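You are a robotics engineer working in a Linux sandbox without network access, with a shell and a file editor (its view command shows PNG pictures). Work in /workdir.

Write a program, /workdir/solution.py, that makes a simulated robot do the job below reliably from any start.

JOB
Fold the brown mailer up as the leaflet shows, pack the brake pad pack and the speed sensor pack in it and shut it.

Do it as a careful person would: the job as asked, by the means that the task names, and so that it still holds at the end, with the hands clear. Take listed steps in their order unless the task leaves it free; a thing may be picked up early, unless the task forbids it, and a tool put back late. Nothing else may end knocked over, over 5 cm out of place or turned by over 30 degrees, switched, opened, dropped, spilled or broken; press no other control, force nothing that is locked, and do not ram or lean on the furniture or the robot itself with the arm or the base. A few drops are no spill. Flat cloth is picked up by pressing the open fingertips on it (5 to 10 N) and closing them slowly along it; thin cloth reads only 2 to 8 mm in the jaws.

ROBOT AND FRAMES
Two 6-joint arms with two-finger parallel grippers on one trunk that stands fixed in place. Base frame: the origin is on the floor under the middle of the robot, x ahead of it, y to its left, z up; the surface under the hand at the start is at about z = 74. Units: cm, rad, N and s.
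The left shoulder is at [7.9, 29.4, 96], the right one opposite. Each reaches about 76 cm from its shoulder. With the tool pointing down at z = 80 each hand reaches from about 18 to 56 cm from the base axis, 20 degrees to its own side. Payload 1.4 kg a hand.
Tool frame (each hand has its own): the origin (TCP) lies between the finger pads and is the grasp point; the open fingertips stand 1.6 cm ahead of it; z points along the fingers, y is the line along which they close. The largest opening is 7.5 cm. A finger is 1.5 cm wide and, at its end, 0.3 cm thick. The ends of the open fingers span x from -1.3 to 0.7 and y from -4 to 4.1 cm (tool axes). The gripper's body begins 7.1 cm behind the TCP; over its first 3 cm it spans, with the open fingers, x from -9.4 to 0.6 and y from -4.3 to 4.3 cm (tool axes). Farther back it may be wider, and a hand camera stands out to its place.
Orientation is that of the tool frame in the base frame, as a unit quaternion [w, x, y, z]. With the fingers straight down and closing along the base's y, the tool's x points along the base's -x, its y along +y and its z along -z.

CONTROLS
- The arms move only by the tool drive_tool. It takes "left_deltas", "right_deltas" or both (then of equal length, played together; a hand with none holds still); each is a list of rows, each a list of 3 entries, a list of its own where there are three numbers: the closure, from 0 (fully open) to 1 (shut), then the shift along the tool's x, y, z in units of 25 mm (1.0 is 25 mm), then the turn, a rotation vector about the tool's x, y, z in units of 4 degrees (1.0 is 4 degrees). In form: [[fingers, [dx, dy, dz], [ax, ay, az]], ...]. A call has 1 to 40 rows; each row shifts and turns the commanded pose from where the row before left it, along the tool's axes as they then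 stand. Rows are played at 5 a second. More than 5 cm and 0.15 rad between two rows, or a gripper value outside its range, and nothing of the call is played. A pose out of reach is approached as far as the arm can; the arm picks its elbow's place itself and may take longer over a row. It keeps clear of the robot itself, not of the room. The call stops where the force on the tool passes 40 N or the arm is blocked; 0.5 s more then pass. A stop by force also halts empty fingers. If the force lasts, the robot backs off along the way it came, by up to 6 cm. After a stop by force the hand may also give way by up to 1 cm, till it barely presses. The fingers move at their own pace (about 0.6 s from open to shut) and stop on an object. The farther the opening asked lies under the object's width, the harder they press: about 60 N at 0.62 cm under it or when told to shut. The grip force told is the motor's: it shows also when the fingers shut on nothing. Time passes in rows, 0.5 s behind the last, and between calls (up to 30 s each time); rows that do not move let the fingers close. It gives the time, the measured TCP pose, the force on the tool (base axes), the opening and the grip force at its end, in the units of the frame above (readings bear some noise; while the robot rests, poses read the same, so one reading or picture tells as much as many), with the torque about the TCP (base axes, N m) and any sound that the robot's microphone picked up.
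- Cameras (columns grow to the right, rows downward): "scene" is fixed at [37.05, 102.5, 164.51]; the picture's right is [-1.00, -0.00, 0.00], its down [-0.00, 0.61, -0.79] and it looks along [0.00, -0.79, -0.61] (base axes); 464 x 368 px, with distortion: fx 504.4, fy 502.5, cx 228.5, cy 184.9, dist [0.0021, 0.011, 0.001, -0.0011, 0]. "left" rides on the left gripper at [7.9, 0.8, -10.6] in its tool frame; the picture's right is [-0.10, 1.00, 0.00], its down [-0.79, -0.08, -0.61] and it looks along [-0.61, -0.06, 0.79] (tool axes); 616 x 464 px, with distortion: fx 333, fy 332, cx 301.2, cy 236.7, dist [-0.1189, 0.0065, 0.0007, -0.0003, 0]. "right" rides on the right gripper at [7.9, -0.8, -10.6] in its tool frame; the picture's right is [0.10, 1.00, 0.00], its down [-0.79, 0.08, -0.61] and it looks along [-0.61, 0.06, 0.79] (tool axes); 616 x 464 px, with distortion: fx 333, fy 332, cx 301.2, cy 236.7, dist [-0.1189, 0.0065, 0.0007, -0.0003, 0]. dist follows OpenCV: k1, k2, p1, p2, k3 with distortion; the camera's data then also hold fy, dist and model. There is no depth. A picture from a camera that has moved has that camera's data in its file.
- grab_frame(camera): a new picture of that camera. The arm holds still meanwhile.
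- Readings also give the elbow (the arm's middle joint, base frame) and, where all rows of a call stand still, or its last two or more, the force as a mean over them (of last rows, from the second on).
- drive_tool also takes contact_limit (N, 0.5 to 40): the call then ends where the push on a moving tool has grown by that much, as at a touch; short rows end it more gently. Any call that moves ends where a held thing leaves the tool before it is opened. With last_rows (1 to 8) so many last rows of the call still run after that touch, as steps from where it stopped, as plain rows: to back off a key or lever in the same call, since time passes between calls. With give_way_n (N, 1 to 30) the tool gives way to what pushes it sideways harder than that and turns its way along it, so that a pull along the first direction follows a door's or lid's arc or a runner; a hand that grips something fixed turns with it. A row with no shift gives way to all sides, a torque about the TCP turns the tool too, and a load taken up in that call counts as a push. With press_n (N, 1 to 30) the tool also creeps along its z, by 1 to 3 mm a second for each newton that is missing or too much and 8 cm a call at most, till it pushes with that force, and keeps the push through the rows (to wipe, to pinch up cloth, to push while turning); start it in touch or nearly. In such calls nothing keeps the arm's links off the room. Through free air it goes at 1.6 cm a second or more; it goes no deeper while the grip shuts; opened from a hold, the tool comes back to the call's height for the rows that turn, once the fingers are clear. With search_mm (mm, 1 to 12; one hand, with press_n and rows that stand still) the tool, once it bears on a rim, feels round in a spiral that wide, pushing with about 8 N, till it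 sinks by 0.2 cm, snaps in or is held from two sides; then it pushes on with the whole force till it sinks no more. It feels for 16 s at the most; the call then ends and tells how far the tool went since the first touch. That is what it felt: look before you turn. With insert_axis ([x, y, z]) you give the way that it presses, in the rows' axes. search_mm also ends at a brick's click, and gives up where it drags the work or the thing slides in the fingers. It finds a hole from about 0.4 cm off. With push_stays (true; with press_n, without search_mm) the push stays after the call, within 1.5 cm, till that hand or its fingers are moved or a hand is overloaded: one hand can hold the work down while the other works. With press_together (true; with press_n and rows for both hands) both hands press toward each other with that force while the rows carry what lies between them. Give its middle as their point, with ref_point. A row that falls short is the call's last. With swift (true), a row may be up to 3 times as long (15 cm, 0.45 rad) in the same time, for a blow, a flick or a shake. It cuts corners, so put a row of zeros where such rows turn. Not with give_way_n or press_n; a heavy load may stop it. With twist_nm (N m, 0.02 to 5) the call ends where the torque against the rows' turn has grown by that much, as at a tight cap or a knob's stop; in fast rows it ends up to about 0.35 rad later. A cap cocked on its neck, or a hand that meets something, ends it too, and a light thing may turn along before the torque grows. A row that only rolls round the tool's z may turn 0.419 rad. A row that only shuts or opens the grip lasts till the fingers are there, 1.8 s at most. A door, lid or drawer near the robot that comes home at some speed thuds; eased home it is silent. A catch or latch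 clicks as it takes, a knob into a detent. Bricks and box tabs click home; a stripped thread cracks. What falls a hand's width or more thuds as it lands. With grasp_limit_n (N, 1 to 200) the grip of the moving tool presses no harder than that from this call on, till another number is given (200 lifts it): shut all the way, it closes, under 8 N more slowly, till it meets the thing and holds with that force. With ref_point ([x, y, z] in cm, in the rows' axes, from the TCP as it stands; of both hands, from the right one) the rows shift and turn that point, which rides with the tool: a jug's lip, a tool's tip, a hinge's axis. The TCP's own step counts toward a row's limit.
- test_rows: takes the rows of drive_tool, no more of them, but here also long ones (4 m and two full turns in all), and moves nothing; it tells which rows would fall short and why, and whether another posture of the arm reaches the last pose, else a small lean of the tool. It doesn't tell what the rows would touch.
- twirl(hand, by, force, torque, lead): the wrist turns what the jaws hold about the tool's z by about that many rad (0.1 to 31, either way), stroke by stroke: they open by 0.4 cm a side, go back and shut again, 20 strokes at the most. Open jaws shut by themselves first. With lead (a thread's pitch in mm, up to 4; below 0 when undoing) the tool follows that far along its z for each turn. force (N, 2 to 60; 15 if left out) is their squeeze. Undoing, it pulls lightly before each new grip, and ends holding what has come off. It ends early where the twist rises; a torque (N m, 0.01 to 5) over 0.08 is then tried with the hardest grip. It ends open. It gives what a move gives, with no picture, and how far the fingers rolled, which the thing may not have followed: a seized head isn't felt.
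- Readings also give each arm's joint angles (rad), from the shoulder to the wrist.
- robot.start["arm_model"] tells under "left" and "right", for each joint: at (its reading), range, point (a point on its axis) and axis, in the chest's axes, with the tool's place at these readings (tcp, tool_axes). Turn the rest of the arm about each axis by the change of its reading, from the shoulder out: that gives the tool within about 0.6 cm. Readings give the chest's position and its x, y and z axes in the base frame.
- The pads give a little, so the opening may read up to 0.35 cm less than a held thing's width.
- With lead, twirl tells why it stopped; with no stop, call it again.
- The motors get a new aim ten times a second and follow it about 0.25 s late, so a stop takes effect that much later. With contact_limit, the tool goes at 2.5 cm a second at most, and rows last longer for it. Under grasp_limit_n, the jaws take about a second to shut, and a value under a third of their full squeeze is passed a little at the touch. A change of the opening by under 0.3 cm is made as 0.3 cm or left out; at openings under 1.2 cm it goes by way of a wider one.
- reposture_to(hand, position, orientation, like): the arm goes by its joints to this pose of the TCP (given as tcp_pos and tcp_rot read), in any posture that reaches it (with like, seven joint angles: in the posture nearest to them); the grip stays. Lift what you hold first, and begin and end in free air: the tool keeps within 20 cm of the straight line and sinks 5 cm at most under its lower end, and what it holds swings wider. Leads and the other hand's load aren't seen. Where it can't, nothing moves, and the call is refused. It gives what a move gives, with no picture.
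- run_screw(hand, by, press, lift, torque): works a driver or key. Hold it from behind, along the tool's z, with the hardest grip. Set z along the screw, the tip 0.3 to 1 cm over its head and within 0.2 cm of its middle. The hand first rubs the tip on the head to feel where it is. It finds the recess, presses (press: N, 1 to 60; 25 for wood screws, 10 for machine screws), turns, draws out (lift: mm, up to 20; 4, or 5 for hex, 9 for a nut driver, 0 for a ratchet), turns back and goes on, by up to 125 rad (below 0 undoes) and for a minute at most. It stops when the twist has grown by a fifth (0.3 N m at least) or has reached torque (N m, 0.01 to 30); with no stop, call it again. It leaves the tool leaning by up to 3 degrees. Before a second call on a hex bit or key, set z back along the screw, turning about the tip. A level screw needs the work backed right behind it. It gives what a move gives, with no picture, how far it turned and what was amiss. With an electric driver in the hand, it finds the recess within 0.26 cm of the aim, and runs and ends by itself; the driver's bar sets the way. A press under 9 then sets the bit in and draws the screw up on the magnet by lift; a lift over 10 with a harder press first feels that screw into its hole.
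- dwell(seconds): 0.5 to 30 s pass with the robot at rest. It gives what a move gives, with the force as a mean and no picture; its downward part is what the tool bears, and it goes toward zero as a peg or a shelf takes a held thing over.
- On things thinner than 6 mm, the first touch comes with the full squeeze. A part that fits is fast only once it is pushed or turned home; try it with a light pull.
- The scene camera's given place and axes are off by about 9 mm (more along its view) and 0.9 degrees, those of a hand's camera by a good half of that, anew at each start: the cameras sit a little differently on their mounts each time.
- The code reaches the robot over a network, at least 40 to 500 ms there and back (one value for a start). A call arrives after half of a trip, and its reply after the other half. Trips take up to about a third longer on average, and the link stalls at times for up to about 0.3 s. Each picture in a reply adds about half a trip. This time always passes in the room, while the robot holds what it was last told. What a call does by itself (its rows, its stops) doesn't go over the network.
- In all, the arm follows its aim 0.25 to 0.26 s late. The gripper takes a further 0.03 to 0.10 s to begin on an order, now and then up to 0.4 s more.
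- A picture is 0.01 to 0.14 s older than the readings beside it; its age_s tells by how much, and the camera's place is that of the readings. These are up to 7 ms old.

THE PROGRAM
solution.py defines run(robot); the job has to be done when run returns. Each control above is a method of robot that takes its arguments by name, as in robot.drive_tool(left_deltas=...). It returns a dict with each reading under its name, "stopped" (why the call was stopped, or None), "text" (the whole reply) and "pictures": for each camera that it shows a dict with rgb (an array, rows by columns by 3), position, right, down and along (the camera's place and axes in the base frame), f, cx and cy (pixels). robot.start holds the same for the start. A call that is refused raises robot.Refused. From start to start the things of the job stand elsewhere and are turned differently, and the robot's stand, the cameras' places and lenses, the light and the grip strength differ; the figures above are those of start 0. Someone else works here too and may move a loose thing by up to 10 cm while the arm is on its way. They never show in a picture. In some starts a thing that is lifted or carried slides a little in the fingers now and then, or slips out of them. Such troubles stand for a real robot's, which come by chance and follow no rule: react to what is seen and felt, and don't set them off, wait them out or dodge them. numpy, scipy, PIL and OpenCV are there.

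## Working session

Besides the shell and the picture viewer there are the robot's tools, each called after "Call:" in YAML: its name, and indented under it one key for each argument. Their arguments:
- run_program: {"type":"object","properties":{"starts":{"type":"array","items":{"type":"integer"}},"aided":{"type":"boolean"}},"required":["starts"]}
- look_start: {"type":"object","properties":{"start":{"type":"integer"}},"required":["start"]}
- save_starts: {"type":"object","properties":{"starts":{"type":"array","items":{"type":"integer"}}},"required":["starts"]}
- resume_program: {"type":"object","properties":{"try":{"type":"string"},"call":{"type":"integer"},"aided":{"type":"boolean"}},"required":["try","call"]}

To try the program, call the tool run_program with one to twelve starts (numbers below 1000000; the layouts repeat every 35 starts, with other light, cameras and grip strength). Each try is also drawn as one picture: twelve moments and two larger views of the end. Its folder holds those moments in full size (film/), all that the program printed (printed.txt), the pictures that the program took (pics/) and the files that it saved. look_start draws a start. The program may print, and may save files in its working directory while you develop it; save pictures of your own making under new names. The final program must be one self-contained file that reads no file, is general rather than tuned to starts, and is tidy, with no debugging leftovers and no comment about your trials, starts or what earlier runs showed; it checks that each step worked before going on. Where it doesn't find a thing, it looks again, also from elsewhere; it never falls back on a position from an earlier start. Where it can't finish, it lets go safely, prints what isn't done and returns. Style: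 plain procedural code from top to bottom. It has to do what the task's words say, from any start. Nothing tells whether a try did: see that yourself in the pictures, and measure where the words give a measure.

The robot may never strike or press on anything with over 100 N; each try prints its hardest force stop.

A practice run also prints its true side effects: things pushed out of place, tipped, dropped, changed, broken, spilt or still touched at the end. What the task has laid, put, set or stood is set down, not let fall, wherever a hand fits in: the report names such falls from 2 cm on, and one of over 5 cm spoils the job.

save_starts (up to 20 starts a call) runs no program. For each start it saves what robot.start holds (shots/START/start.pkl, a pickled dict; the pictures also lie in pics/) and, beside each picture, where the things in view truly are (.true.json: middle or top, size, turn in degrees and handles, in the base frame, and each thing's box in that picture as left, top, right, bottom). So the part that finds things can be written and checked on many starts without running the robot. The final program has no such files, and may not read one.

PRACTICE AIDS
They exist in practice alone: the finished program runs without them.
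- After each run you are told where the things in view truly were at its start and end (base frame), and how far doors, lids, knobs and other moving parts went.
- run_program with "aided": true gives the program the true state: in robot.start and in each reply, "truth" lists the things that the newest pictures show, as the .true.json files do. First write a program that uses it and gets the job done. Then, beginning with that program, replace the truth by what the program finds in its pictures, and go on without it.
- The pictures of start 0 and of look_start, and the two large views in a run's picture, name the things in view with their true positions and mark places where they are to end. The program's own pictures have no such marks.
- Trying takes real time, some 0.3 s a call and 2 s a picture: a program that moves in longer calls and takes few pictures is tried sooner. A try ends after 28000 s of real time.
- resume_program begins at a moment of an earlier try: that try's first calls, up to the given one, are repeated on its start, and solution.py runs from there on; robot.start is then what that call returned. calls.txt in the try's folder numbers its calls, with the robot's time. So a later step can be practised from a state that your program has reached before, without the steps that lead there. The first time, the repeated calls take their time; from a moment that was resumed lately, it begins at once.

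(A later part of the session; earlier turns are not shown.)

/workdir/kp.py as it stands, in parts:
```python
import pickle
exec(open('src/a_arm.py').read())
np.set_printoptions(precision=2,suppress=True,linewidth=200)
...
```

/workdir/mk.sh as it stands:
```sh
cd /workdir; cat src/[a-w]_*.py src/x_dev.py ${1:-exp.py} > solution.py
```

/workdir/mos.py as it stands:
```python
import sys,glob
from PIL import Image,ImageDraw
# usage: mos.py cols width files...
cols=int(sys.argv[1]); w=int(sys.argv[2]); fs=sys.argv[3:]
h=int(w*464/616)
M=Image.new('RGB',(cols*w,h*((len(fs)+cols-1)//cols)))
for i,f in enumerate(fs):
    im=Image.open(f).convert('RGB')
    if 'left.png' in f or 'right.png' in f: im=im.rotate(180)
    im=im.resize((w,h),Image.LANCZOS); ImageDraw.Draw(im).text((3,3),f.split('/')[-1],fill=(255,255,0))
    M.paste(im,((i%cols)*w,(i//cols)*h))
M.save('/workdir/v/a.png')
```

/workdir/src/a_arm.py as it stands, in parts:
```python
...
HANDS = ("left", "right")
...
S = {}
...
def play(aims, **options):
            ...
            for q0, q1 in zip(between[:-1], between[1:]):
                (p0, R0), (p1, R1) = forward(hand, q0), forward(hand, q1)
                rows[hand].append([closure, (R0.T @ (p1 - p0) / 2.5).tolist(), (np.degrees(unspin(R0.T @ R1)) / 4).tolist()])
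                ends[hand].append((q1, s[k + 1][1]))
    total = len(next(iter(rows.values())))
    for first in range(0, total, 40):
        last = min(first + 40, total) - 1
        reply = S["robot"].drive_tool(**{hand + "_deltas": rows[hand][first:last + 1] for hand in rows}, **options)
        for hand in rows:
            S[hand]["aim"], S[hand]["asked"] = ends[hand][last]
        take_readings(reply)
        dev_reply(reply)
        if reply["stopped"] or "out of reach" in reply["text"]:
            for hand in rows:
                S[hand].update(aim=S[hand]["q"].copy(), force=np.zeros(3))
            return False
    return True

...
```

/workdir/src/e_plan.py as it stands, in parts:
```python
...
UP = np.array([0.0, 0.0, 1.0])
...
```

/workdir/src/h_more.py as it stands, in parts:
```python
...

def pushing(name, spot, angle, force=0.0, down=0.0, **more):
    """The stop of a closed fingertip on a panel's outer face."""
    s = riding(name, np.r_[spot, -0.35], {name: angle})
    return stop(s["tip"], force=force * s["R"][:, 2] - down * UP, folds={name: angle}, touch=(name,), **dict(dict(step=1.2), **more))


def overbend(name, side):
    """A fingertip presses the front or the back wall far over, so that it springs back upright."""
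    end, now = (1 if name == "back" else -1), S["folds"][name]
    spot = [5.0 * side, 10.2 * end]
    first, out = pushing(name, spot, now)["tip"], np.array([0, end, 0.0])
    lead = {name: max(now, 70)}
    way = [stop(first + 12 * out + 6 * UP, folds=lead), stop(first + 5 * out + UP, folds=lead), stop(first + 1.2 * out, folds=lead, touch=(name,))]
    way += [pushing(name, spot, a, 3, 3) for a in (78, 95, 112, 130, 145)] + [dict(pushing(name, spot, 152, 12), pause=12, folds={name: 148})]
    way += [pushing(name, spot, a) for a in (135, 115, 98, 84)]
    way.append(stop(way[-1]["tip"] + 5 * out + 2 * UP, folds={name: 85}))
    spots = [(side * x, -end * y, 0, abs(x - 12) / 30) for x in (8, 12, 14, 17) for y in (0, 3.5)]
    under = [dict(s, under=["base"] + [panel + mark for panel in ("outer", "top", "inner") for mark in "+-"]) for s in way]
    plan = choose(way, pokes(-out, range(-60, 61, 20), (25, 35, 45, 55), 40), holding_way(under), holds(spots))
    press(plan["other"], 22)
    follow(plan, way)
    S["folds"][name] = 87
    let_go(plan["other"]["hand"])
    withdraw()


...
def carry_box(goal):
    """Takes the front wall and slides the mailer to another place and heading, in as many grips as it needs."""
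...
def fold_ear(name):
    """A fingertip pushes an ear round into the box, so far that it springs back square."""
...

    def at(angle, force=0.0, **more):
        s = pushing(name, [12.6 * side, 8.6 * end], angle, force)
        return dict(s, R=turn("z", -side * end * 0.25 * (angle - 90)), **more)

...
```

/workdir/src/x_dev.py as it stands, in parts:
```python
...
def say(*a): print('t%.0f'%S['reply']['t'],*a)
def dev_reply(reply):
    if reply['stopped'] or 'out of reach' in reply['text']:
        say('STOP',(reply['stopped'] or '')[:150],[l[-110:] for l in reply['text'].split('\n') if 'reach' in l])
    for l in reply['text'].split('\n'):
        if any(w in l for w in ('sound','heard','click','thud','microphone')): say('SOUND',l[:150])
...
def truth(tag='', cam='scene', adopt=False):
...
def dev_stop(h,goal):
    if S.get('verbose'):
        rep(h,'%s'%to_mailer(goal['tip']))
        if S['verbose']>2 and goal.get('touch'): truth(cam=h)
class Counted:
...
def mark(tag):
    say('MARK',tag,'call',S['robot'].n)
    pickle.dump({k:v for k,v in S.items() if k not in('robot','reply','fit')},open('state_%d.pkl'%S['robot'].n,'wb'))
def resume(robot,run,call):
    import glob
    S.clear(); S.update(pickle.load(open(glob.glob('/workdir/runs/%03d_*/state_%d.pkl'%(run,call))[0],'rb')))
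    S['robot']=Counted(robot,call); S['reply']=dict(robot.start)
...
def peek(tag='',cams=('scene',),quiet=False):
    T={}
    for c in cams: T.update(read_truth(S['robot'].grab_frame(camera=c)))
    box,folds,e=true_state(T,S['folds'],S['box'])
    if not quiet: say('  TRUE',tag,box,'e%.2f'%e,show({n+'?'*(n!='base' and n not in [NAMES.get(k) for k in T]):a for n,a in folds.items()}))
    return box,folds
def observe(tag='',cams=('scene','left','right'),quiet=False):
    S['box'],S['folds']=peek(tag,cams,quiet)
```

Call:
resume_program:
  try: "043_start0"
  call: 66
  aided: true

```text
start 0: the program crashed; ended at 324 s after 88 calls; force stops 1, the hardest at 41 N; side effects: none; picture: runs/044_start0/film.png
truly, at the start (base frame, cm): brown mailer middle [40.3, 8.5, 74.1], turned 168.0 degrees; brake pad pack middle [36.1, 30.3, 74.8], turned 172.0 degrees; brown mailer inside top [40.3, 8.1, 74.3], turned 168.0 degrees; speed sensor pack middle [41.0, -34.0, 74.8], turned -33.0 degrees; brown mailer lid middle [36.9, -8.1, 74.1], turned to -0.0 degrees (shut 90.0, open 0.0); brown mailer right lid wing middle [26.8, -6.1, 74.1], turned to 0.0 degrees (shut 90.0, open 0.0); brown mailer tuck flap middle [35.3, -16.0, 74.1], turned to -0.0 degrees (shut 90.0, open 0.0); brown mailer back wall middle [38.6, 0.1, 74.1], turned to -0.0 degrees (shut 90.0, open 0.0); brown mailer right front ear middle [30.8, 19.0, 74.1], turned to -0.0 degrees (shut 90.0, open 0.0); brown mailer right back ear middle [27.4, 2.5, 74.1], turned to 0.0 degrees (shut 90.0, open 0.0); brown mailer front wall middle [42.1, 16.8, 74.1], turned to 0.0 degrees (shut 90.0, open 0.0); brown mailer left lid wing middle [47.0, -10.3, 74.1], turned to 0.0 degrees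 (shut 90.0, open 0.0); brown mailer right outer wall middle [28.3, 10.9, 74.1], turned to -0.0 degrees (shut 90.0, open 0.0); brown mailer right wall top middle [25.2, 11.6, 74.1], turned to -0.0 degrees (shut 90.0, open 0.0); brown mailer right inner wall middle [22.1, 12.2, 74.1], turned to 0.0 degrees (shut 90.0, open 0.0); brown mailer left back ear middle [49.9, -2.1, 74.1], turned to 0.0 degrees (shut 90.0, open 0.0)
truly, at the end (base frame, cm): brown mailer middle [44.5, 3.7, 74.1], turned 157.0 degrees; brake pad pack middle [36.1, 30.3, 74.8], turned 172.0 degrees; brown mailer inside top [44.4, 3.3, 74.3], turned 157.0 degrees; speed sensor pack middle [41.0, -34.0, 74.8], turned -33.0 degrees; brown mailer right lid wing middle [31.1, -1.6, 84.6], turned to 0.4 degrees (shut 90.0, open 0.0); brown mailer lid middle [40.6, -5.6, 84.5], turned to 0.2 degrees (shut 90.0, open 0.0); brown mailer tuck flap middle [39.4, -8.5, 91.9], turned to -0.0 degrees (shut 90.0, open 0.0); brown mailer back wall middle [41.9, -2.6, 76.8], turned to 66.8 degrees (shut 90.0, open 0.0); brown mailer right back ear middle [31.4, 2.0, 76.7], turned to 0.8 degrees (shut 90.0, open 0.0); brown mailer front wall middle [46.8, 9.0, 77.0], turned to 87.4 degrees (shut 90.0, open 0.0); brown mailer right front ear middle [36.5, 13.9, 76.9], turned to -12.4 degrees (shut 90.0, open 0.0); brown mailer right outer wall middle [33.3, 8.4, 74.2], turned to 0.1 degrees (shut 90.0, open 0.0); brown mailer left lid wing middle [50.1, -9.7, 84.6], turned to 0.7 degrees (shut 90.0, open 0.0); brown mailer right wall top middle [30.3, 9.7, 74.2], turned to -0.5 degrees (shut 90.0, open 0.0); brown mailer right inner wall middle [27.4, 10.9, 74.2], turned to 0.5 degrees (shut 90.0, open 0.0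); brown mailer left back ear middle [52.5, -7.0, 76.7], turned to 1.1 degrees (shut 90.0, open 0.0)
truly, parts that move: brown mailer lid turns from 90 (shut) to 0 (open) degrees: -0 at the start, -0 to 0.2 on the way, 0.2 at the end; brown mailer right lid wing turns from 90 (shut) to 0 (open) degrees: 0 at the start, 0 to 0.4 on the way, 0.4 at the end; brown mailer tuck flap turns from 90 (shut) to 0 (open) degrees: -0 at the start, -0 to -0 on the way, -0 at the end; brown mailer back wall turns from 90 (shut) to 0 (open) degrees: -0 at the start, -0 to 81 on the way, 66.8 at the end; brown mailer right front ear turns from 90 (shut) to 0 (open) degrees: -0 at the start, -27.7 to -0 on the way, -12.4 at the end; brown mailer right back ear turns from 90 (shut) to 0 (open) degrees: 0 at the start, 0 to 0.8 on the way, 0.8 at the end; brown mailer front wall turns from 90 (shut) to 0 (open) degrees: 0 at the start, 0 to 148 on the way, 87.4 at the end; brown mailer left lid wing turns from 90 (shut) to 0 (open) degrees: 0 at the start, 0 to 0.8 on the way, 0.7 at the end
t168 plan left 0.95 tilt90 az90 x[1. 0. 0.] 
t180   TRUE  [ 42.61   1.33 149.12] e0.06 front=88 back=60 fe+=-12 fe-=-12
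t184 plan right 0.80 tilt55 az-70 x[0.9 0.  0.4] | other [17.  -3.5  0. ] tilt15 az150 x[0.  1.  0.1]
t205 STOP stopped in row 24 (right hand): the force on the tool passed its limit at 41 N (the readings are from after the stop); the commanded pose is now the m []
t216   TRUE back [ 44.54   3.67 157.05] e0.06 front=87 back=67 fe+=-12 fe-?=-12
t216 MARK back call 91
t216 plan left 1.00 tilt90 az90 x[1. 0. 0.] 
t234   TRUE  [ 44.54   3.67 157.05] e0.06 front=87 back=67 fe+=-12 fe-?=-12
t234 plan left 1.00 tilt90 az90 x[1. 0. 0.] 
t252   TRUE  [ 44.54   3.67 157.05] e0.06 front=87 back=67 fe+=-12 fe-?=-12
t252 plan left 1.00 tilt90 az90 x[1. 0. 0.] 
t270   TRUE  [ 44.54   3.67 157.05] e0.06 front=87 back=67 fe+=-12 fe-?=-12
t270 plan left 1.00 tilt90 az90 x[1. 0. 0.] 
t287   TRUE  [ 44.54   3.67 157.05] e0.06 front=87 back=67 fe+=-12 fe-?=-12
t287 plan left 1.00 tilt90 az90 x[1. 0. 0.] 
t305   TRUE  [ 44.54   3.67 157.05] e0.06 front=87 back=67 fe+=-12 fe-?=-12
t305 plan left 1.00 tilt90 az90 x[1. 0. 0.] 
t323   TRUE  [ 44.54   3.67 157.05] e0.06 front=87 back=67 fe+=-12 fe-?=-12
t323   TRUE  [ 44.54   3.67 157.05] e0.06 front=87 back=67 fe+=-12 fe-?=-12
t323 MARK carried call 154
Traceback (most recent call last):
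  File "solution.py", line 1085, in run
    fold_ear(n); observe(n); mark(n)
    ~~~~~~~~^^^
  File "solution.py", line 950, in fold_ear
    follow(while_held(way, pokes([-side, 0], range(-60, 61, 20), (15, 25, 35, 45, 55), 40), side), way)
           ~~~~~~~~~~^^^^^^^^^^^^^^^^^^^^^^^^^^^^^^^^^^^^^^^^^^^^^^^^^^^^^^^^^^^^^^^^^^^^^^^^^^^^
  File "solution.py", line 929, in while_held
    plan = choose(way, options, holding + reach, choices)
  File "solution.py", line 659, in choose
    raise Hitch("the hands find no room for this")
<run_path>.Hitch: the hands find no room for this
```

```bash
cd /workdir; ls runs/044_start0/film | tr '\n' ' '; sed -n 76,92p runs/044_start0/calls.txt | cut -c1-250; python3 mos.py 3 500 runs/044_start0/film/0[1-4]*.png $(ls runs/044_start0/pics/*_right.png | sed -n 2,3p)
```

```text
00_103s.png 01_119s.png 02_147s.png 03_166s.png 04_191s.png 05_216s.png 06_234s.png 07_252s.png 08_286s.png 09_304s.png 10_323s.png 11_324s.png 76 180.8 s grab_frame
77 181.0 s grab_frame
78 184.1 s drive_tool
79 190.7 s drive_tool
80 191.8 s drive_tool
81 192.6 s drive_tool
82 195.4 s drive_tool
83 199.5 s drive_tool
84 199.6 s grab_frame
85 205.1 s drive_tool
86 207.9 s drive_tool
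87 211.9 s drive_tool
88 216.4 s drive_tool
89 216.5 s grab_frame
90 216.8 s grab_frame
91 217.0 s grab_frame
92 220.4 s drive_tool
```

View /workdir/v/a.png

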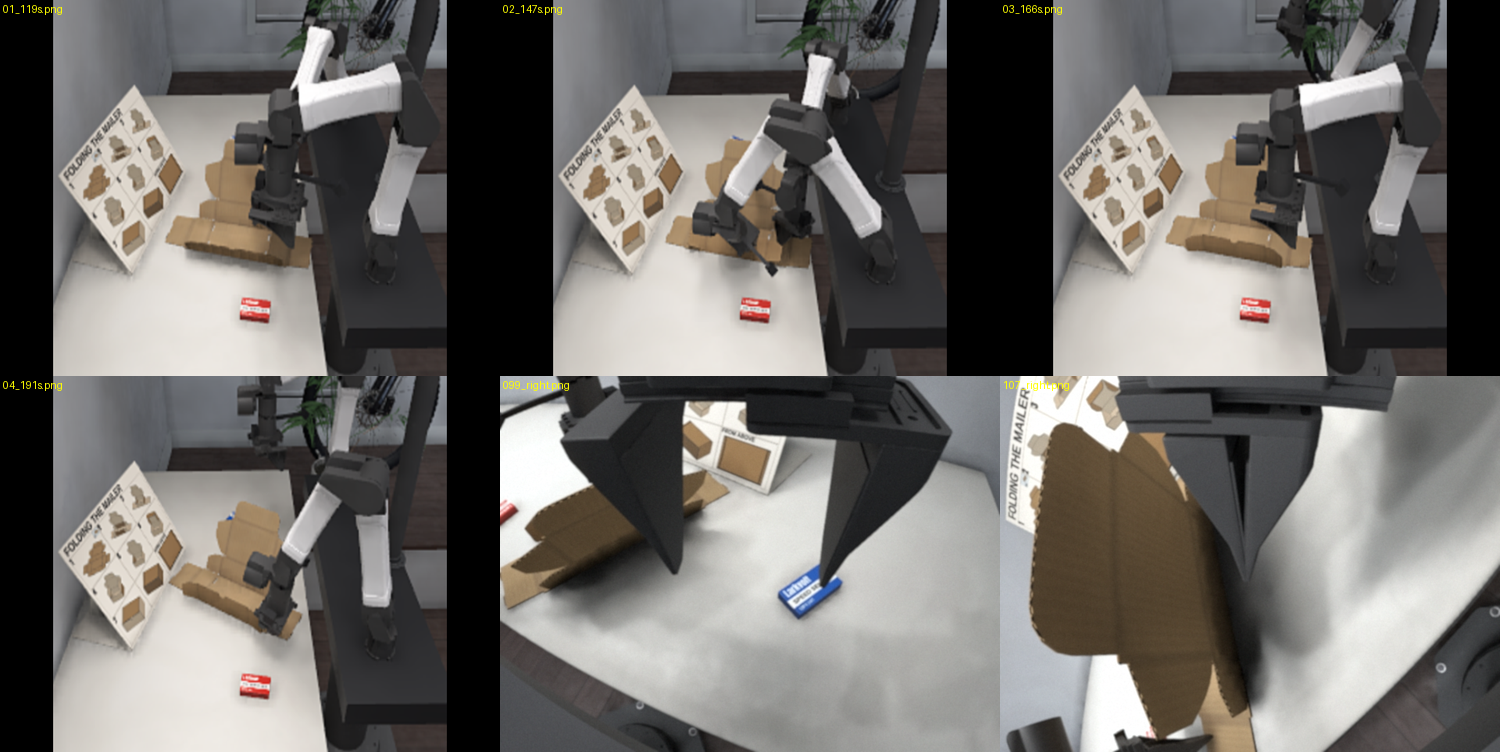

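```bash
cd /workdir; python3 - <<'E'
s=open('src/x_dev.py').read()
s=s.replace("if S['verbose']>2 and goal.get('touch'): truth(cam=h)","if S['verbose']>2 and (goal.get('touch') or goal.get('grip')): peek(cams=(S.get('cam',h),))")
s=s.replace("say('STOP',(reply['stopped'] or '')[:150],","say('STOP',(reply['stopped'] or '')[:250],")
s=s.replace("    if S.get('verbose'):\n","    if S.get('verbose') and S.get('only',h)==h:\n")
open('src/x_dev.py','w').write(s)
E
cat > exp.py <<'E'
def run(robot):
    resume(robot,43,66)
    carry_box(np.array([43,2,150.])); mark('A')
    S['verbose']=3; S['only']='right'; S['cam']='scene'
    overbend('back',1); observe('back'); mark('back')
E
sh mk.sh
```

```text
(no output)
```

Call:
resume_program:
  try: "043_start0"
  call: 66
  aided: true

```text
start 0: the program ran to its end; ended at 249 s after 57 calls; force stops 0; side effects: none; picture: runs/045_start0/film.png
truly, at the start (base frame, cm): brown mailer middle [40.3, 8.5, 74.1], turned 168.0 degrees; brake pad pack middle [36.1, 30.3, 74.8], turned 172.0 degrees; brown mailer inside top [40.3, 8.1, 74.3], turned 168.0 degrees; speed sensor pack middle [41.0, -34.0, 74.8], turned -33.0 degrees; brown mailer lid middle [36.9, -8.1, 74.1], turned to -0.0 degrees (shut 90.0, open 0.0); brown mailer right lid wing middle [26.8, -6.1, 74.1], turned to 0.0 degrees (shut 90.0, open 0.0); brown mailer tuck flap middle [35.3, -16.0, 74.1], turned to -0.0 degrees (shut 90.0, open 0.0); brown mailer back wall middle [38.6, 0.1, 74.1], turned to -0.0 degrees (shut 90.0, open 0.0); brown mailer right front ear middle [30.8, 19.0, 74.1], turned to -0.0 degrees (shut 90.0, open 0.0); brown mailer right back ear middle [27.4, 2.5, 74.1], turned to 0.0 degrees (shut 90.0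, open 0.0); brown mailer front wall middle [42.1, 16.8, 74.1], turned to 0.0 degrees (shut 90.0, open 0.0); brown mailer left lid wing middle [47.0, -10.3, 74.1], turned to 0.0 degrees (shut 90.0, open 0.0); brown mailer right outer wall middle [28.3, 10.9, 74.1], turned to -0.0 degrees (shut 90.0, open 0.0); brown mailer right wall top middle [25.2, 11.6, 74.1], turned to -0.0 degrees (shut 90.0, open 0.0); brown mailer right inner wall middle [22.1, 12.2, 74.1], turned to 0.0 degrees (shut 90.0, open 0.0); brown mailer left back ear middle [49.9, -2.1, 74.1], turned to 0.0 degrees (shut 90.0, open 0.0)
truly, at the end (base frame, cm): brown mailer middle [43.6, 2.4, 74.2], turned 153.0 degrees; brake pad pack middle [36.1, 30.3, 74.8], turned 172.0 degrees; brown mailer inside top [43.4, 2.0, 74.3], turned 153.0 degrees; speed sensor pack middle [41.0, -34.0, 74.8], turned -33.0 degrees; brown mailer tuck flap middle [37.6, -9.5, 91.9], turned to -0.0 degrees (shut 90.0, open 0.0); brown mailer right front ear middle [36.2, 13.1, 76.9], turned to -12.4 degrees (shut 90.0, open 0.0); brown mailer lid middle [39.0, -6.7, 84.5], turned to 0.1 degrees (shut 90.0, open 0.0); brown mailer right inner wall middle [26.9, 10.8, 74.1], turned to 1.1 degrees (shut 90.0, open 0.0); brown mailer right wall top middle [29.8, 9.4, 74.2], turned to -1.0 degrees (shut 90.0, open 0.0); brown mailer right lid wing middle [29.8, -2.0, 84.6], turned to 0.4 degrees (shut 90.0, open 0.0); brown mailer left lid wing middle [48.3, -11.3, 84.6], turned to 0.7 degrees (shut 90.0, open 0.0); brown mailer right outer wall middle [32.6, 7.9, 74.2], turned to -0.2 degrees (shut 90.0, open 0.0); brown mailer right back ear middle [30.3, 1.6, 76.7], turned to 0.8 degrees (shut 90.0, open 0.0); brown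 mailer front wall middle [46.2, 7.5, 77.0], turned to 87.9 degrees (shut 90.0, open 0.0); brown mailer back wall middle [40.5, -3.7, 76.8], turned to 66.7 degrees (shut 90.0, open 0.0); brown mailer left back ear middle [50.8, -8.8, 76.7], turned to 1.1 degrees (shut 90.0, open 0.0)
truly, parts that move: brown mailer lid turns from 90 (shut) to 0 (open) degrees: -0 at the start, -0.1 to 0.1 on the way, 0.1 at the end; brown mailer right lid wing turns from 90 (shut) to 0 (open) degrees: 0 at the start, 0 to 0.4 on the way, 0.4 at the end; brown mailer tuck flap turns from 90 (shut) to 0 (open) degrees: -0 at the start, -0 to -0 on the way, -0 at the end; brown mailer back wall turns from 90 (shut) to 0 (open) degrees: -0 at the start, -0 to 102 on the way, 66.7 at the end; brown mailer right front ear turns from 90 (shut) to 0 (open) degrees: -0 at the start, -12.4 to -0 on the way, -12.4 at the end; brown mailer right back ear turns from 90 (shut) to 0 (open) degrees: 0 at the start, 0 to 0.8 on the way, 0.8 at the end; brown mailer front wall turns from 90 (shut) to 0 (open) degrees: 0 at the start, 0 to 88.2 on the way, 87.9 at the end; brown mailer left lid wing turns from 90 (shut) to 0 (open) degrees: 0 at the start, 0 to 0.8 on the way, 0.7 at the end
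5   TRUE  [ 42.64   1.4  149.14] e0.07 front=88 back=60 fe+=-12 fe-=-12
t189 MARK A call 84
t189 plan right 0.80 tilt55 az-70 x[0.9 0.  0.4] | other [17.  -3.5  0. ] tilt15 az150 x[0.  1.  0.1]
t207 [ 5.   13.35  4.85] r tip [ 4.71 13.15  4.76] pull [  6  19 -10 -27 -14 -15] F [2.69 4.28 5.4 ] op 0.0
t208 [5.   9.55 3.85] r tip [5.   9.42 3.94] pull [  4  27 -19 -25 -17 -15] F [1.26 5.3  6.4 ] op 0.0
t208   TRUE  [ 42.62   1.39 149.17] e0.08 front=88 back=60 fe+=-12 fe-?=-12
t210 [5.   7.09 4.5 ] r tip [4.32 6.83 4.  ] pull [ 10  19 -17  16 -25 -15] F [3.32 5.94 5.3 ] op 0.0
t210   TRUE  [ 42.62   1.39 149.23] e0.07 front=88 back=68 fe+=-12 fe-?=-12
t211 [5.   5.75 4.73] r tip [4.47 5.81 4.31] pull [ 14  15 -20   8   0 -22] F [2.4  6.32 4.4 ] op 0.0
t211   TRUE  [ 42.63   1.38 149.23] e0.08 front=88 back=82 fe+=-12 fe-?=-12
t212 [5.   4.41 4.56] r tip [5.22 5.07 3.25] pull [ 10  16 -28 -30 -20 -17] F [3.19 8.31 5.7 ] op 0.0
t212   TRUE  [ 42.65   1.39 149.22] e0.10 front=88 back=92 fe+=-12 fe-?=-12
t214 [5.   3.11 3.96] r tip [5.27 4.26 2.29] pull [ 13  23 -33 -27 -24 -23] F [ 3.3  10.47  5.8 ] op 0.0
t214   TRUE  [ 43.16   1.92 151.51] e0.07 front=88 back=100 fe+=-12 fe-?=-12
t215 [5.   2.21 3.17] r tip [5.21 4.27 1.22] pull [ 26  37 -44 -48 -29 -28] F [ 4.38 17.05 14.7 ] op 0.0
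t215   TRUE  [ 43.32   2.09 152.19] e0.10 front=88 back=100 fe+=-12 fe-?=-12
t229 [5.   1.87 2.73] r tip [4.9  3.97 0.96] pull [ 30  74 -53 -57 -74  -6] F [ 7.15 21.97 26.7 ] op 0.0
t229   TRUE  [ 43.56   2.38 153.19] e0.09 front=88 back=101 fe+=-12 fe-?=-12
t231 [5.   2.79 3.72] r tip [5.36 3.69 2.81] pull [  9 -35  -6 -73  20  -6] F [-2.06  0.52 -5.7 ] op 0.0
t231   TRUE  [ 43.57   2.39 153.2 ] e0.10 front=88 back=102 fe+=-12 fe-?=-12
t232 [5.   4.18 4.49] r tip [5.23 4.53 4.1 ] pull [ -5 -35   8 -31  16 -19] F [-4.37 -4.   -6.4 ] op 0.0
t232   TRUE  [ 43.58   2.4  153.27] e0.09 front=88 back=87 fe+=-12 fe-?=-12
t234 [5.   5.51 4.73] r tip [5.01 5.76 4.5 ] pull [ -4 -33   4 -14  19  13] F [-1.14 -4.52 -7.1 ] op 0.0
t234   TRUE  [ 43.58   2.41 153.29] e0.09 front=88 back=73 fe+=-12 fe-?=-12
t235 [5.   6.62 4.62] r tip [5.14 6.77 4.54] pull [ -8 -27   5  27  23  15] F [-1.93 -4.76 -7.  ] op 0.0
t235   TRUE  [ 43.57   2.39 153.23] e0.09 front=88 back=67 fe+=-12 fe-?=-12
t236 [ 5.   11.62  6.62] r tip [ 5.02 11.65  6.54] pull [ -6 -33  10  31  18  20] F [-1.52 -3.7  -6.8 ] op 0.0
t248   TRUE back [ 43.58   2.4  153.25] e0.09 front=88 back=67 fe+=-12 fe-?=-12
t248 MARK back call 123
```

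```bash
cd /workdir; python3 - <<'E'
s=open('src/h_more.py').read()
s=s.replace("spot = [5.0 * side, 10.2 * end]","spot = [5.0 * side, 10.5 * end + 0.3]")
s=s.replace("way += [pushing(name, spot, a, 3, 3) for a in (78, 95, 112, 130, 145)] + [dict(pushing(name, spot, 152, 12), pause=12, folds={name: 148})]",
"way += [pushing(name, spot, a, f, step=0.8) for a, f in ((78, 3), (95, 5), (110, 6), (125, 6), (138, 7))]\n    way.append(pushing(name, spot, 150, 13, pause=12))")
s=s.replace("angle, force=0.0, down=0.0, **more):\n    \"\"\"The stop of a closed","angle, force=0.0, **more):\n    \"\"\"The stop of a closed").replace('force=force * s["R"][:, 2] - down * UP, folds={name: angle}','force=force * s["R"][:, 2], folds={name: angle}')
open('src/h_more.py','w').write(s)
s=open('src/a_arm.py').read()
s=s.replace('''            for hand in rows:
                S[hand].update(aim''','''            for hand in HANDS if reply["stopped"] else rows:
                S[hand].update(aim''')
open('src/a_arm.py','w').write(s)
E
cat > exp.py <<'E'
def run(robot):
    resume(robot,45,84)
    S['verbose']=3; S['only']='right'; S['cam']='scene'
    overbend('back',1); observe('back'); mark('back')
    S['verbose']=0
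    if S['folds']['back']<80: return
    carry_box(np.array([40,0,-90.])); observe(); mark('carried')
    for n in ('back ear+','front ear+','back ear-','front ear-'):
        fold_ear(n); observe(n); mark(n)
E
python3 off.py | grep -v why| cut -c1-200; sh mk.sh
```

```text
t0 plan right 0.56 tilt45 az-90 x[ 1.  0. -0.] | other [17.  -3.5  0. ] tilt15 az150 x[0.  1.  0.1]
t51 plan right 0.01 tilt90 az130 x[0.8 0.6 0. ] 
t70 plan right 0.72 tilt55 az160 x[-0.6 -0.7  0.4] | other [-6.  0.  0.] tilt90 az70 x[-0.9  0.3  0. ]
t92 plan right 0.58 tilt45 az180 x[ 0.6  0.5 -0.6] | other [-6.  0.  0.] tilt90 az70 x[-0.9  0.3  0. ]
t117 plan left 0.75 tilt55 az20 x[ 0.6 -0.7  0.4] | other [6. 0. 0.] tilt90 az110 x[0.9 0.3 0. ]
t140 plan left 0.58 tilt45 az0 x[-0.6  0.5 -0.6] | other [6. 0. 0.] tilt90 az110 x[0.9 0.3 0. ]
dry ok 6.0s cpu
```

Call:
resume_program:
  try: "045_start0"
  call: 84
  aided: true

```text
start 0: the program ran to its end; ended at 381 s after 108 calls; force stops 0; side effects: mailer front is still touched; picture: runs/046_start0/film.png
truly, at the start (base frame, cm): brown mailer middle [40.3, 8.5, 74.1], turned 168.0 degrees; brake pad pack middle [36.1, 30.3, 74.8], turned 172.0 degrees; brown mailer inside top [40.3, 8.1, 74.3], turned 168.0 degrees; speed sensor pack middle [41.0, -34.0, 74.8], turned -33.0 degrees; brown mailer lid middle [36.9, -8.1, 74.1], turned to -0.0 degrees (shut 90.0, open 0.0); brown mailer right lid wing middle [26.8, -6.1, 74.1], turned to 0.0 degrees (shut 90.0, open 0.0); brown mailer tuck flap middle [35.3, -16.0, 74.1], turned to -0.0 degrees (shut 90.0, open 0.0); brown mailer back wall middle [38.6, 0.1, 74.1], turned to -0.0 degrees (shut 90.0, open 0.0); brown mailer right front ear middle [30.8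, 19.0, 74.1], turned to -0.0 degrees (shut 90.0, open 0.0); brown mailer right back ear middle [27.4, 2.5, 74.1], turned to 0.0 degrees (shut 90.0, open 0.0); brown mailer front wall middle [42.1, 16.8, 74.1], turned to 0.0 degrees (shut 90.0, open 0.0); brown mailer left lid wing middle [47.0, -10.3, 74.1], turned to 0.0 degrees (shut 90.0, open 0.0); brown mailer right outer wall middle [28.3, 10.9, 74.1], turned to -0.0 degrees (shut 90.0, open 0.0); brown mailer right wall top middle [25.2, 11.6, 74.1], turned to -0.0 degrees (shut 90.0, open 0.0); brown mailer right inner wall middle [22.1, 12.2, 74.1], turned to 0.0 degrees (shut 90.0, open 0.0); brown mailer left back ear middle [49.9, -2.1, 74.1], turned to 0.0 degrees (shut 90.0, open 0.0)
truly, at the end (base frame, cm): brown mailer middle [39.0, -1.4, 74.2], turned -94.0 degrees; brake pad pack middle [36.1, 30.3, 74.8], turned 172.0 degrees; brown mailer inside top [39.4, -1.4, 74.3], turned -94.0 degrees; speed sensor pack middle [41.0, -34.0, 74.8], turned -33.0 degrees; brown mailer right front ear middle [35.2, -10.0, 77.0], turned to 93.8 degrees (shut 90.0, open 0.0); brown mailer front wall middle [33.3, -1.0, 77.0], turned to 88.6 degrees (shut 90.0, open 0.0); brown mailer right outer wall middle [38.3, -13.6, 74.2], turned to 0.9 degrees (shut 90.0, open 0.0); brown mailer left wall top middle [40.0, 14.1, 74.2], turned to 0.0 degrees (shut 90.0, open 0.0); brown mailer left front ear middle [36.3, 7.4, 77.0], turned to 98.0 degrees (shut 90.0, open 0.0); brown mailer left inner wall middle [40.2, 17.2, 74.2], turned to -0.0 degrees (shut 90.0, open 0.0); brown mailer left outer wall middle [39.8, 10.8, 74.2], turned to 0.4 degrees (shut 90.0, open 0.0); brown mailer right back ear middle [42.2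, -11.1, 77.3], turned to 78.0 degrees (shut 90.0, open 0.0); brown mailer left back ear middle [43.4, 7.9, 77.3], turned to 77.6 degrees (shut 90.0, open 0.0); brown mailer right wall top middle [38.1, -16.8, 74.2], turned to -1.0 degrees (shut 90.0, open 0.0); brown mailer left lid wing middle [45.8, 8.0, 85.6], turned to 41.3 degrees (shut 90.0, open 0.0); brown mailer right inner wall middle [37.8, -20.0, 74.3], turned to 0.9 degrees (shut 90.0, open 0.0)
truly, parts that move: brown mailer lid turns from 90 (shut) to 0 (open) degrees: -0 at the start, -0 to 1.1 on the way, 0.8 at the end; brown mailer right lid wing turns from 90 (shut) to 0 (open) degrees: 0 at the start, 0 to 0.4 on the way, 0.4 at the end; brown mailer tuck flap turns from 90 (shut) to 0 (open) degrees: -0 at the start, -0 to -0 on the way, -0 at the end; brown mailer back wall turns from 90 (shut) to 0 (open) degrees: -0 at the start, -0 to 143.9 on the way, 80 at the end; brown mailer right front ear turns from 90 (shut) to 0 (open) degrees: -0 at the start, -12.4 to 171.3 on the way, 93.8 at the end; brown mailer right back ear turns from 90 (shut) to 0 (open) degrees: 0 at the start, -17.2 to 139 on the way, 78 at the end; brown mailer front wall turns from 90 (shut) to 0 (open) degrees: 0 at the start, 0 to 88.6 on the way, 88.6 at the end; brown mailer left lid wing turns from 90 (shut) to 0 (open) degrees: 0 at the start, 0 to 76.6 on the way, 41.3 at the end
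 6.3 ] op 0.0
t216   TRUE  [ 42.62   1.4  149.04] e0.10 front=88 back=131 fe+=-12 fe-?=-12
t230 [5.   1.44 3.16] r tip [4.37 1.05 3.09] pull [ 19  57  -1  77 -53   6] F [ 0.39  7.34 10.3 ] op 0.0
t230   TRUE  [ 42.66   1.44 149.32] e0.09 front=88 back=144 fe+=-12 be+=-17 fe-?=-12 be-=-17
t232 [5.   2.36 4.15] r tip [4.64 2.64 3.98] pull [ -2 -26  13  10  29  11] F [-3.2  -6.34 -5.9 ] op 0.0
t232   TRUE  [ 42.66   1.43 149.21] e0.10 front=88 back=123 fe+=-12 be+=-6 fe-?=-12 be-=-6
t233 [5.   3.93 5.03] r tip [4.96 4.04 4.98] pull [ -4 -29  11 -24  17  13] F [-1.64 -6.22 -6.9 ] op 0.0
t233   TRUE  [ 42.66   1.44 149.21] e0.10 front=88 back=102 fe+=-12 be+=-5 fe-?=-12 be-=-5
t234 [5.   5.43 5.32] r tip [5.11 5.52 5.21] pull [ -5 -32   9 -18  14  13] F [-2.19 -6.08 -5.3 ] op 0.0
t234   TRUE  [ 42.66   1.44 149.26] e0.10 front=88 back=87 fe+=-12 be+=-5 fe-?=-12 be-=-5
t235 [5.   6.69 5.22] r tip [5.03 6.95 5.11] pull [ -3 -29   5 -20  13  13] F [-2.39 -5.74 -5.9 ] op 0.0
t235   TRUE  [ 42.66   1.44 149.27] e0.10 front=88 back=85 fe+=-12 be+=-5 fe-?=-12 be-=-5
t237 [ 5.   11.69  7.22] r tip [ 4.87 11.59  7.43] pull [ -7 -21  13  24  25  17] F [-2.14 -6.17 -5.  ] op 0.0
t248   TRUE back [ 42.67   1.44 149.33] e0.10 front=88 back=85 fe+=-12 be+=-5 fe-?=-12 be-=-5
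t248 MARK back call 123
t248 plan right 0.01 tilt90 az130 x[0.8 0.6 0. ] 
t270   TRUE  [ 39.51  -0.67 269.3 ] e0.08 front=87 back=81 fe+=-12 be+=-5 fe-=-12 be-?=-5
t276   TRUE  [ 39.52  -0.66 269.27] e0.09 front?=86 back?=80 lid?=3 fe+=-12 be+=-5 fe-=-12 be-=-5
t276 MARK carried call 143
t276 plan right 0.71 tilt45 az160 x[-0.6 -0.7  0.4] | other [-6.  0.  0.] tilt90 az70 x[-0.9  0.3  0. ]
t305   TRUE back ear+ [ 39.05  -0.85 268.02] e0.09 front=88 back=68 fe+=-12 be+=78 fe-=-12 be-=-5
t305 MARK back ear+ call 158
t305 plan right 0.82 tilt25 az160 x[-0.7 -0.7  0.2] | other [-6.  0.  0.] tilt90 az70 x[-0.9  0.3  0. ]
t320   TRUE front ear+ [ 39.06  -0.84 267.97] e0.11 front=88 back=68 lid?=2 fe+=97 be+=78 fe-=-12 be-=-5
t320 MARK front ear+ call 165
t333 plan left 0.31 tilt35 az20 x[ 0.7 -0.7  0.3] | other [6. 0. 0.] tilt90 az110 x[0.9 0.3 0. ]
t361   TRUE back ear- [ 39.06  -1.44 266.01] e0.13 front=89 back=80 fe+=94 be+=78 fe-=-12 be-=78 wing-=41
t361 MARK back ear- call 185
t361 plan left 0.53 tilt45 az0 x[-0.6  0.5 -0.6] | other [6. 0. 0.] tilt90 az110 x[0.9 0.3 0. ]
t381   TRUE front ear- [ 39.03  -1.39 266.4 ] e0.08 front=89 back?=80 fe+=94 be+=78 fe-=98 be-=78 wing-=41
t381 MARK front ear- call 192
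```

```bash
cd /workdir; ls; wc -l src/*.py exp.py off.py; cat mk.sh; cat exp.py
```

```text
cal0.pkl
cal10.pkl
cal_off.py
err0.pkl
err0.py
err1.py
exp.py
exp_a.py
exp_lift.py
fit0.py
kin.py
kp.py
last.sh
lib0.py
mk.sh
mos.py
off.py
ov.py
pics
runs
shots
solution.py
src
start0
t.py
tips0.py
tips1.py
top.py
tr.py
v
  270 src/a_arm.py
   46 src/b_cam.py
  124 src/c_calib.py
   91 src/d_model.py
  174 src/e_plan.py
  129 src/g_steps.py
  165 src/h_more.py
   80 src/x_dev.py
    9 exp.py
   45 off.py
 1133 total
cd /workdir; cat src/[a-w]_*.py src/x_dev.py ${1:-exp.py} > solution.py
def run(robot):
    resume(robot,45,84)
    S['verbose']=3; S['only']='right'; S['cam']='scene'
    overbend('back',1); observe('back'); mark('back')
    S['verbose']=0
    if S['folds']['back']<80: return
    carry_box(np.array([40,0,-90.])); observe(); mark('carried')
    for n in ('back ear+','front ear+','back ear-','front ear-'):
        fold_ear(n); observe(n); mark(n)
```

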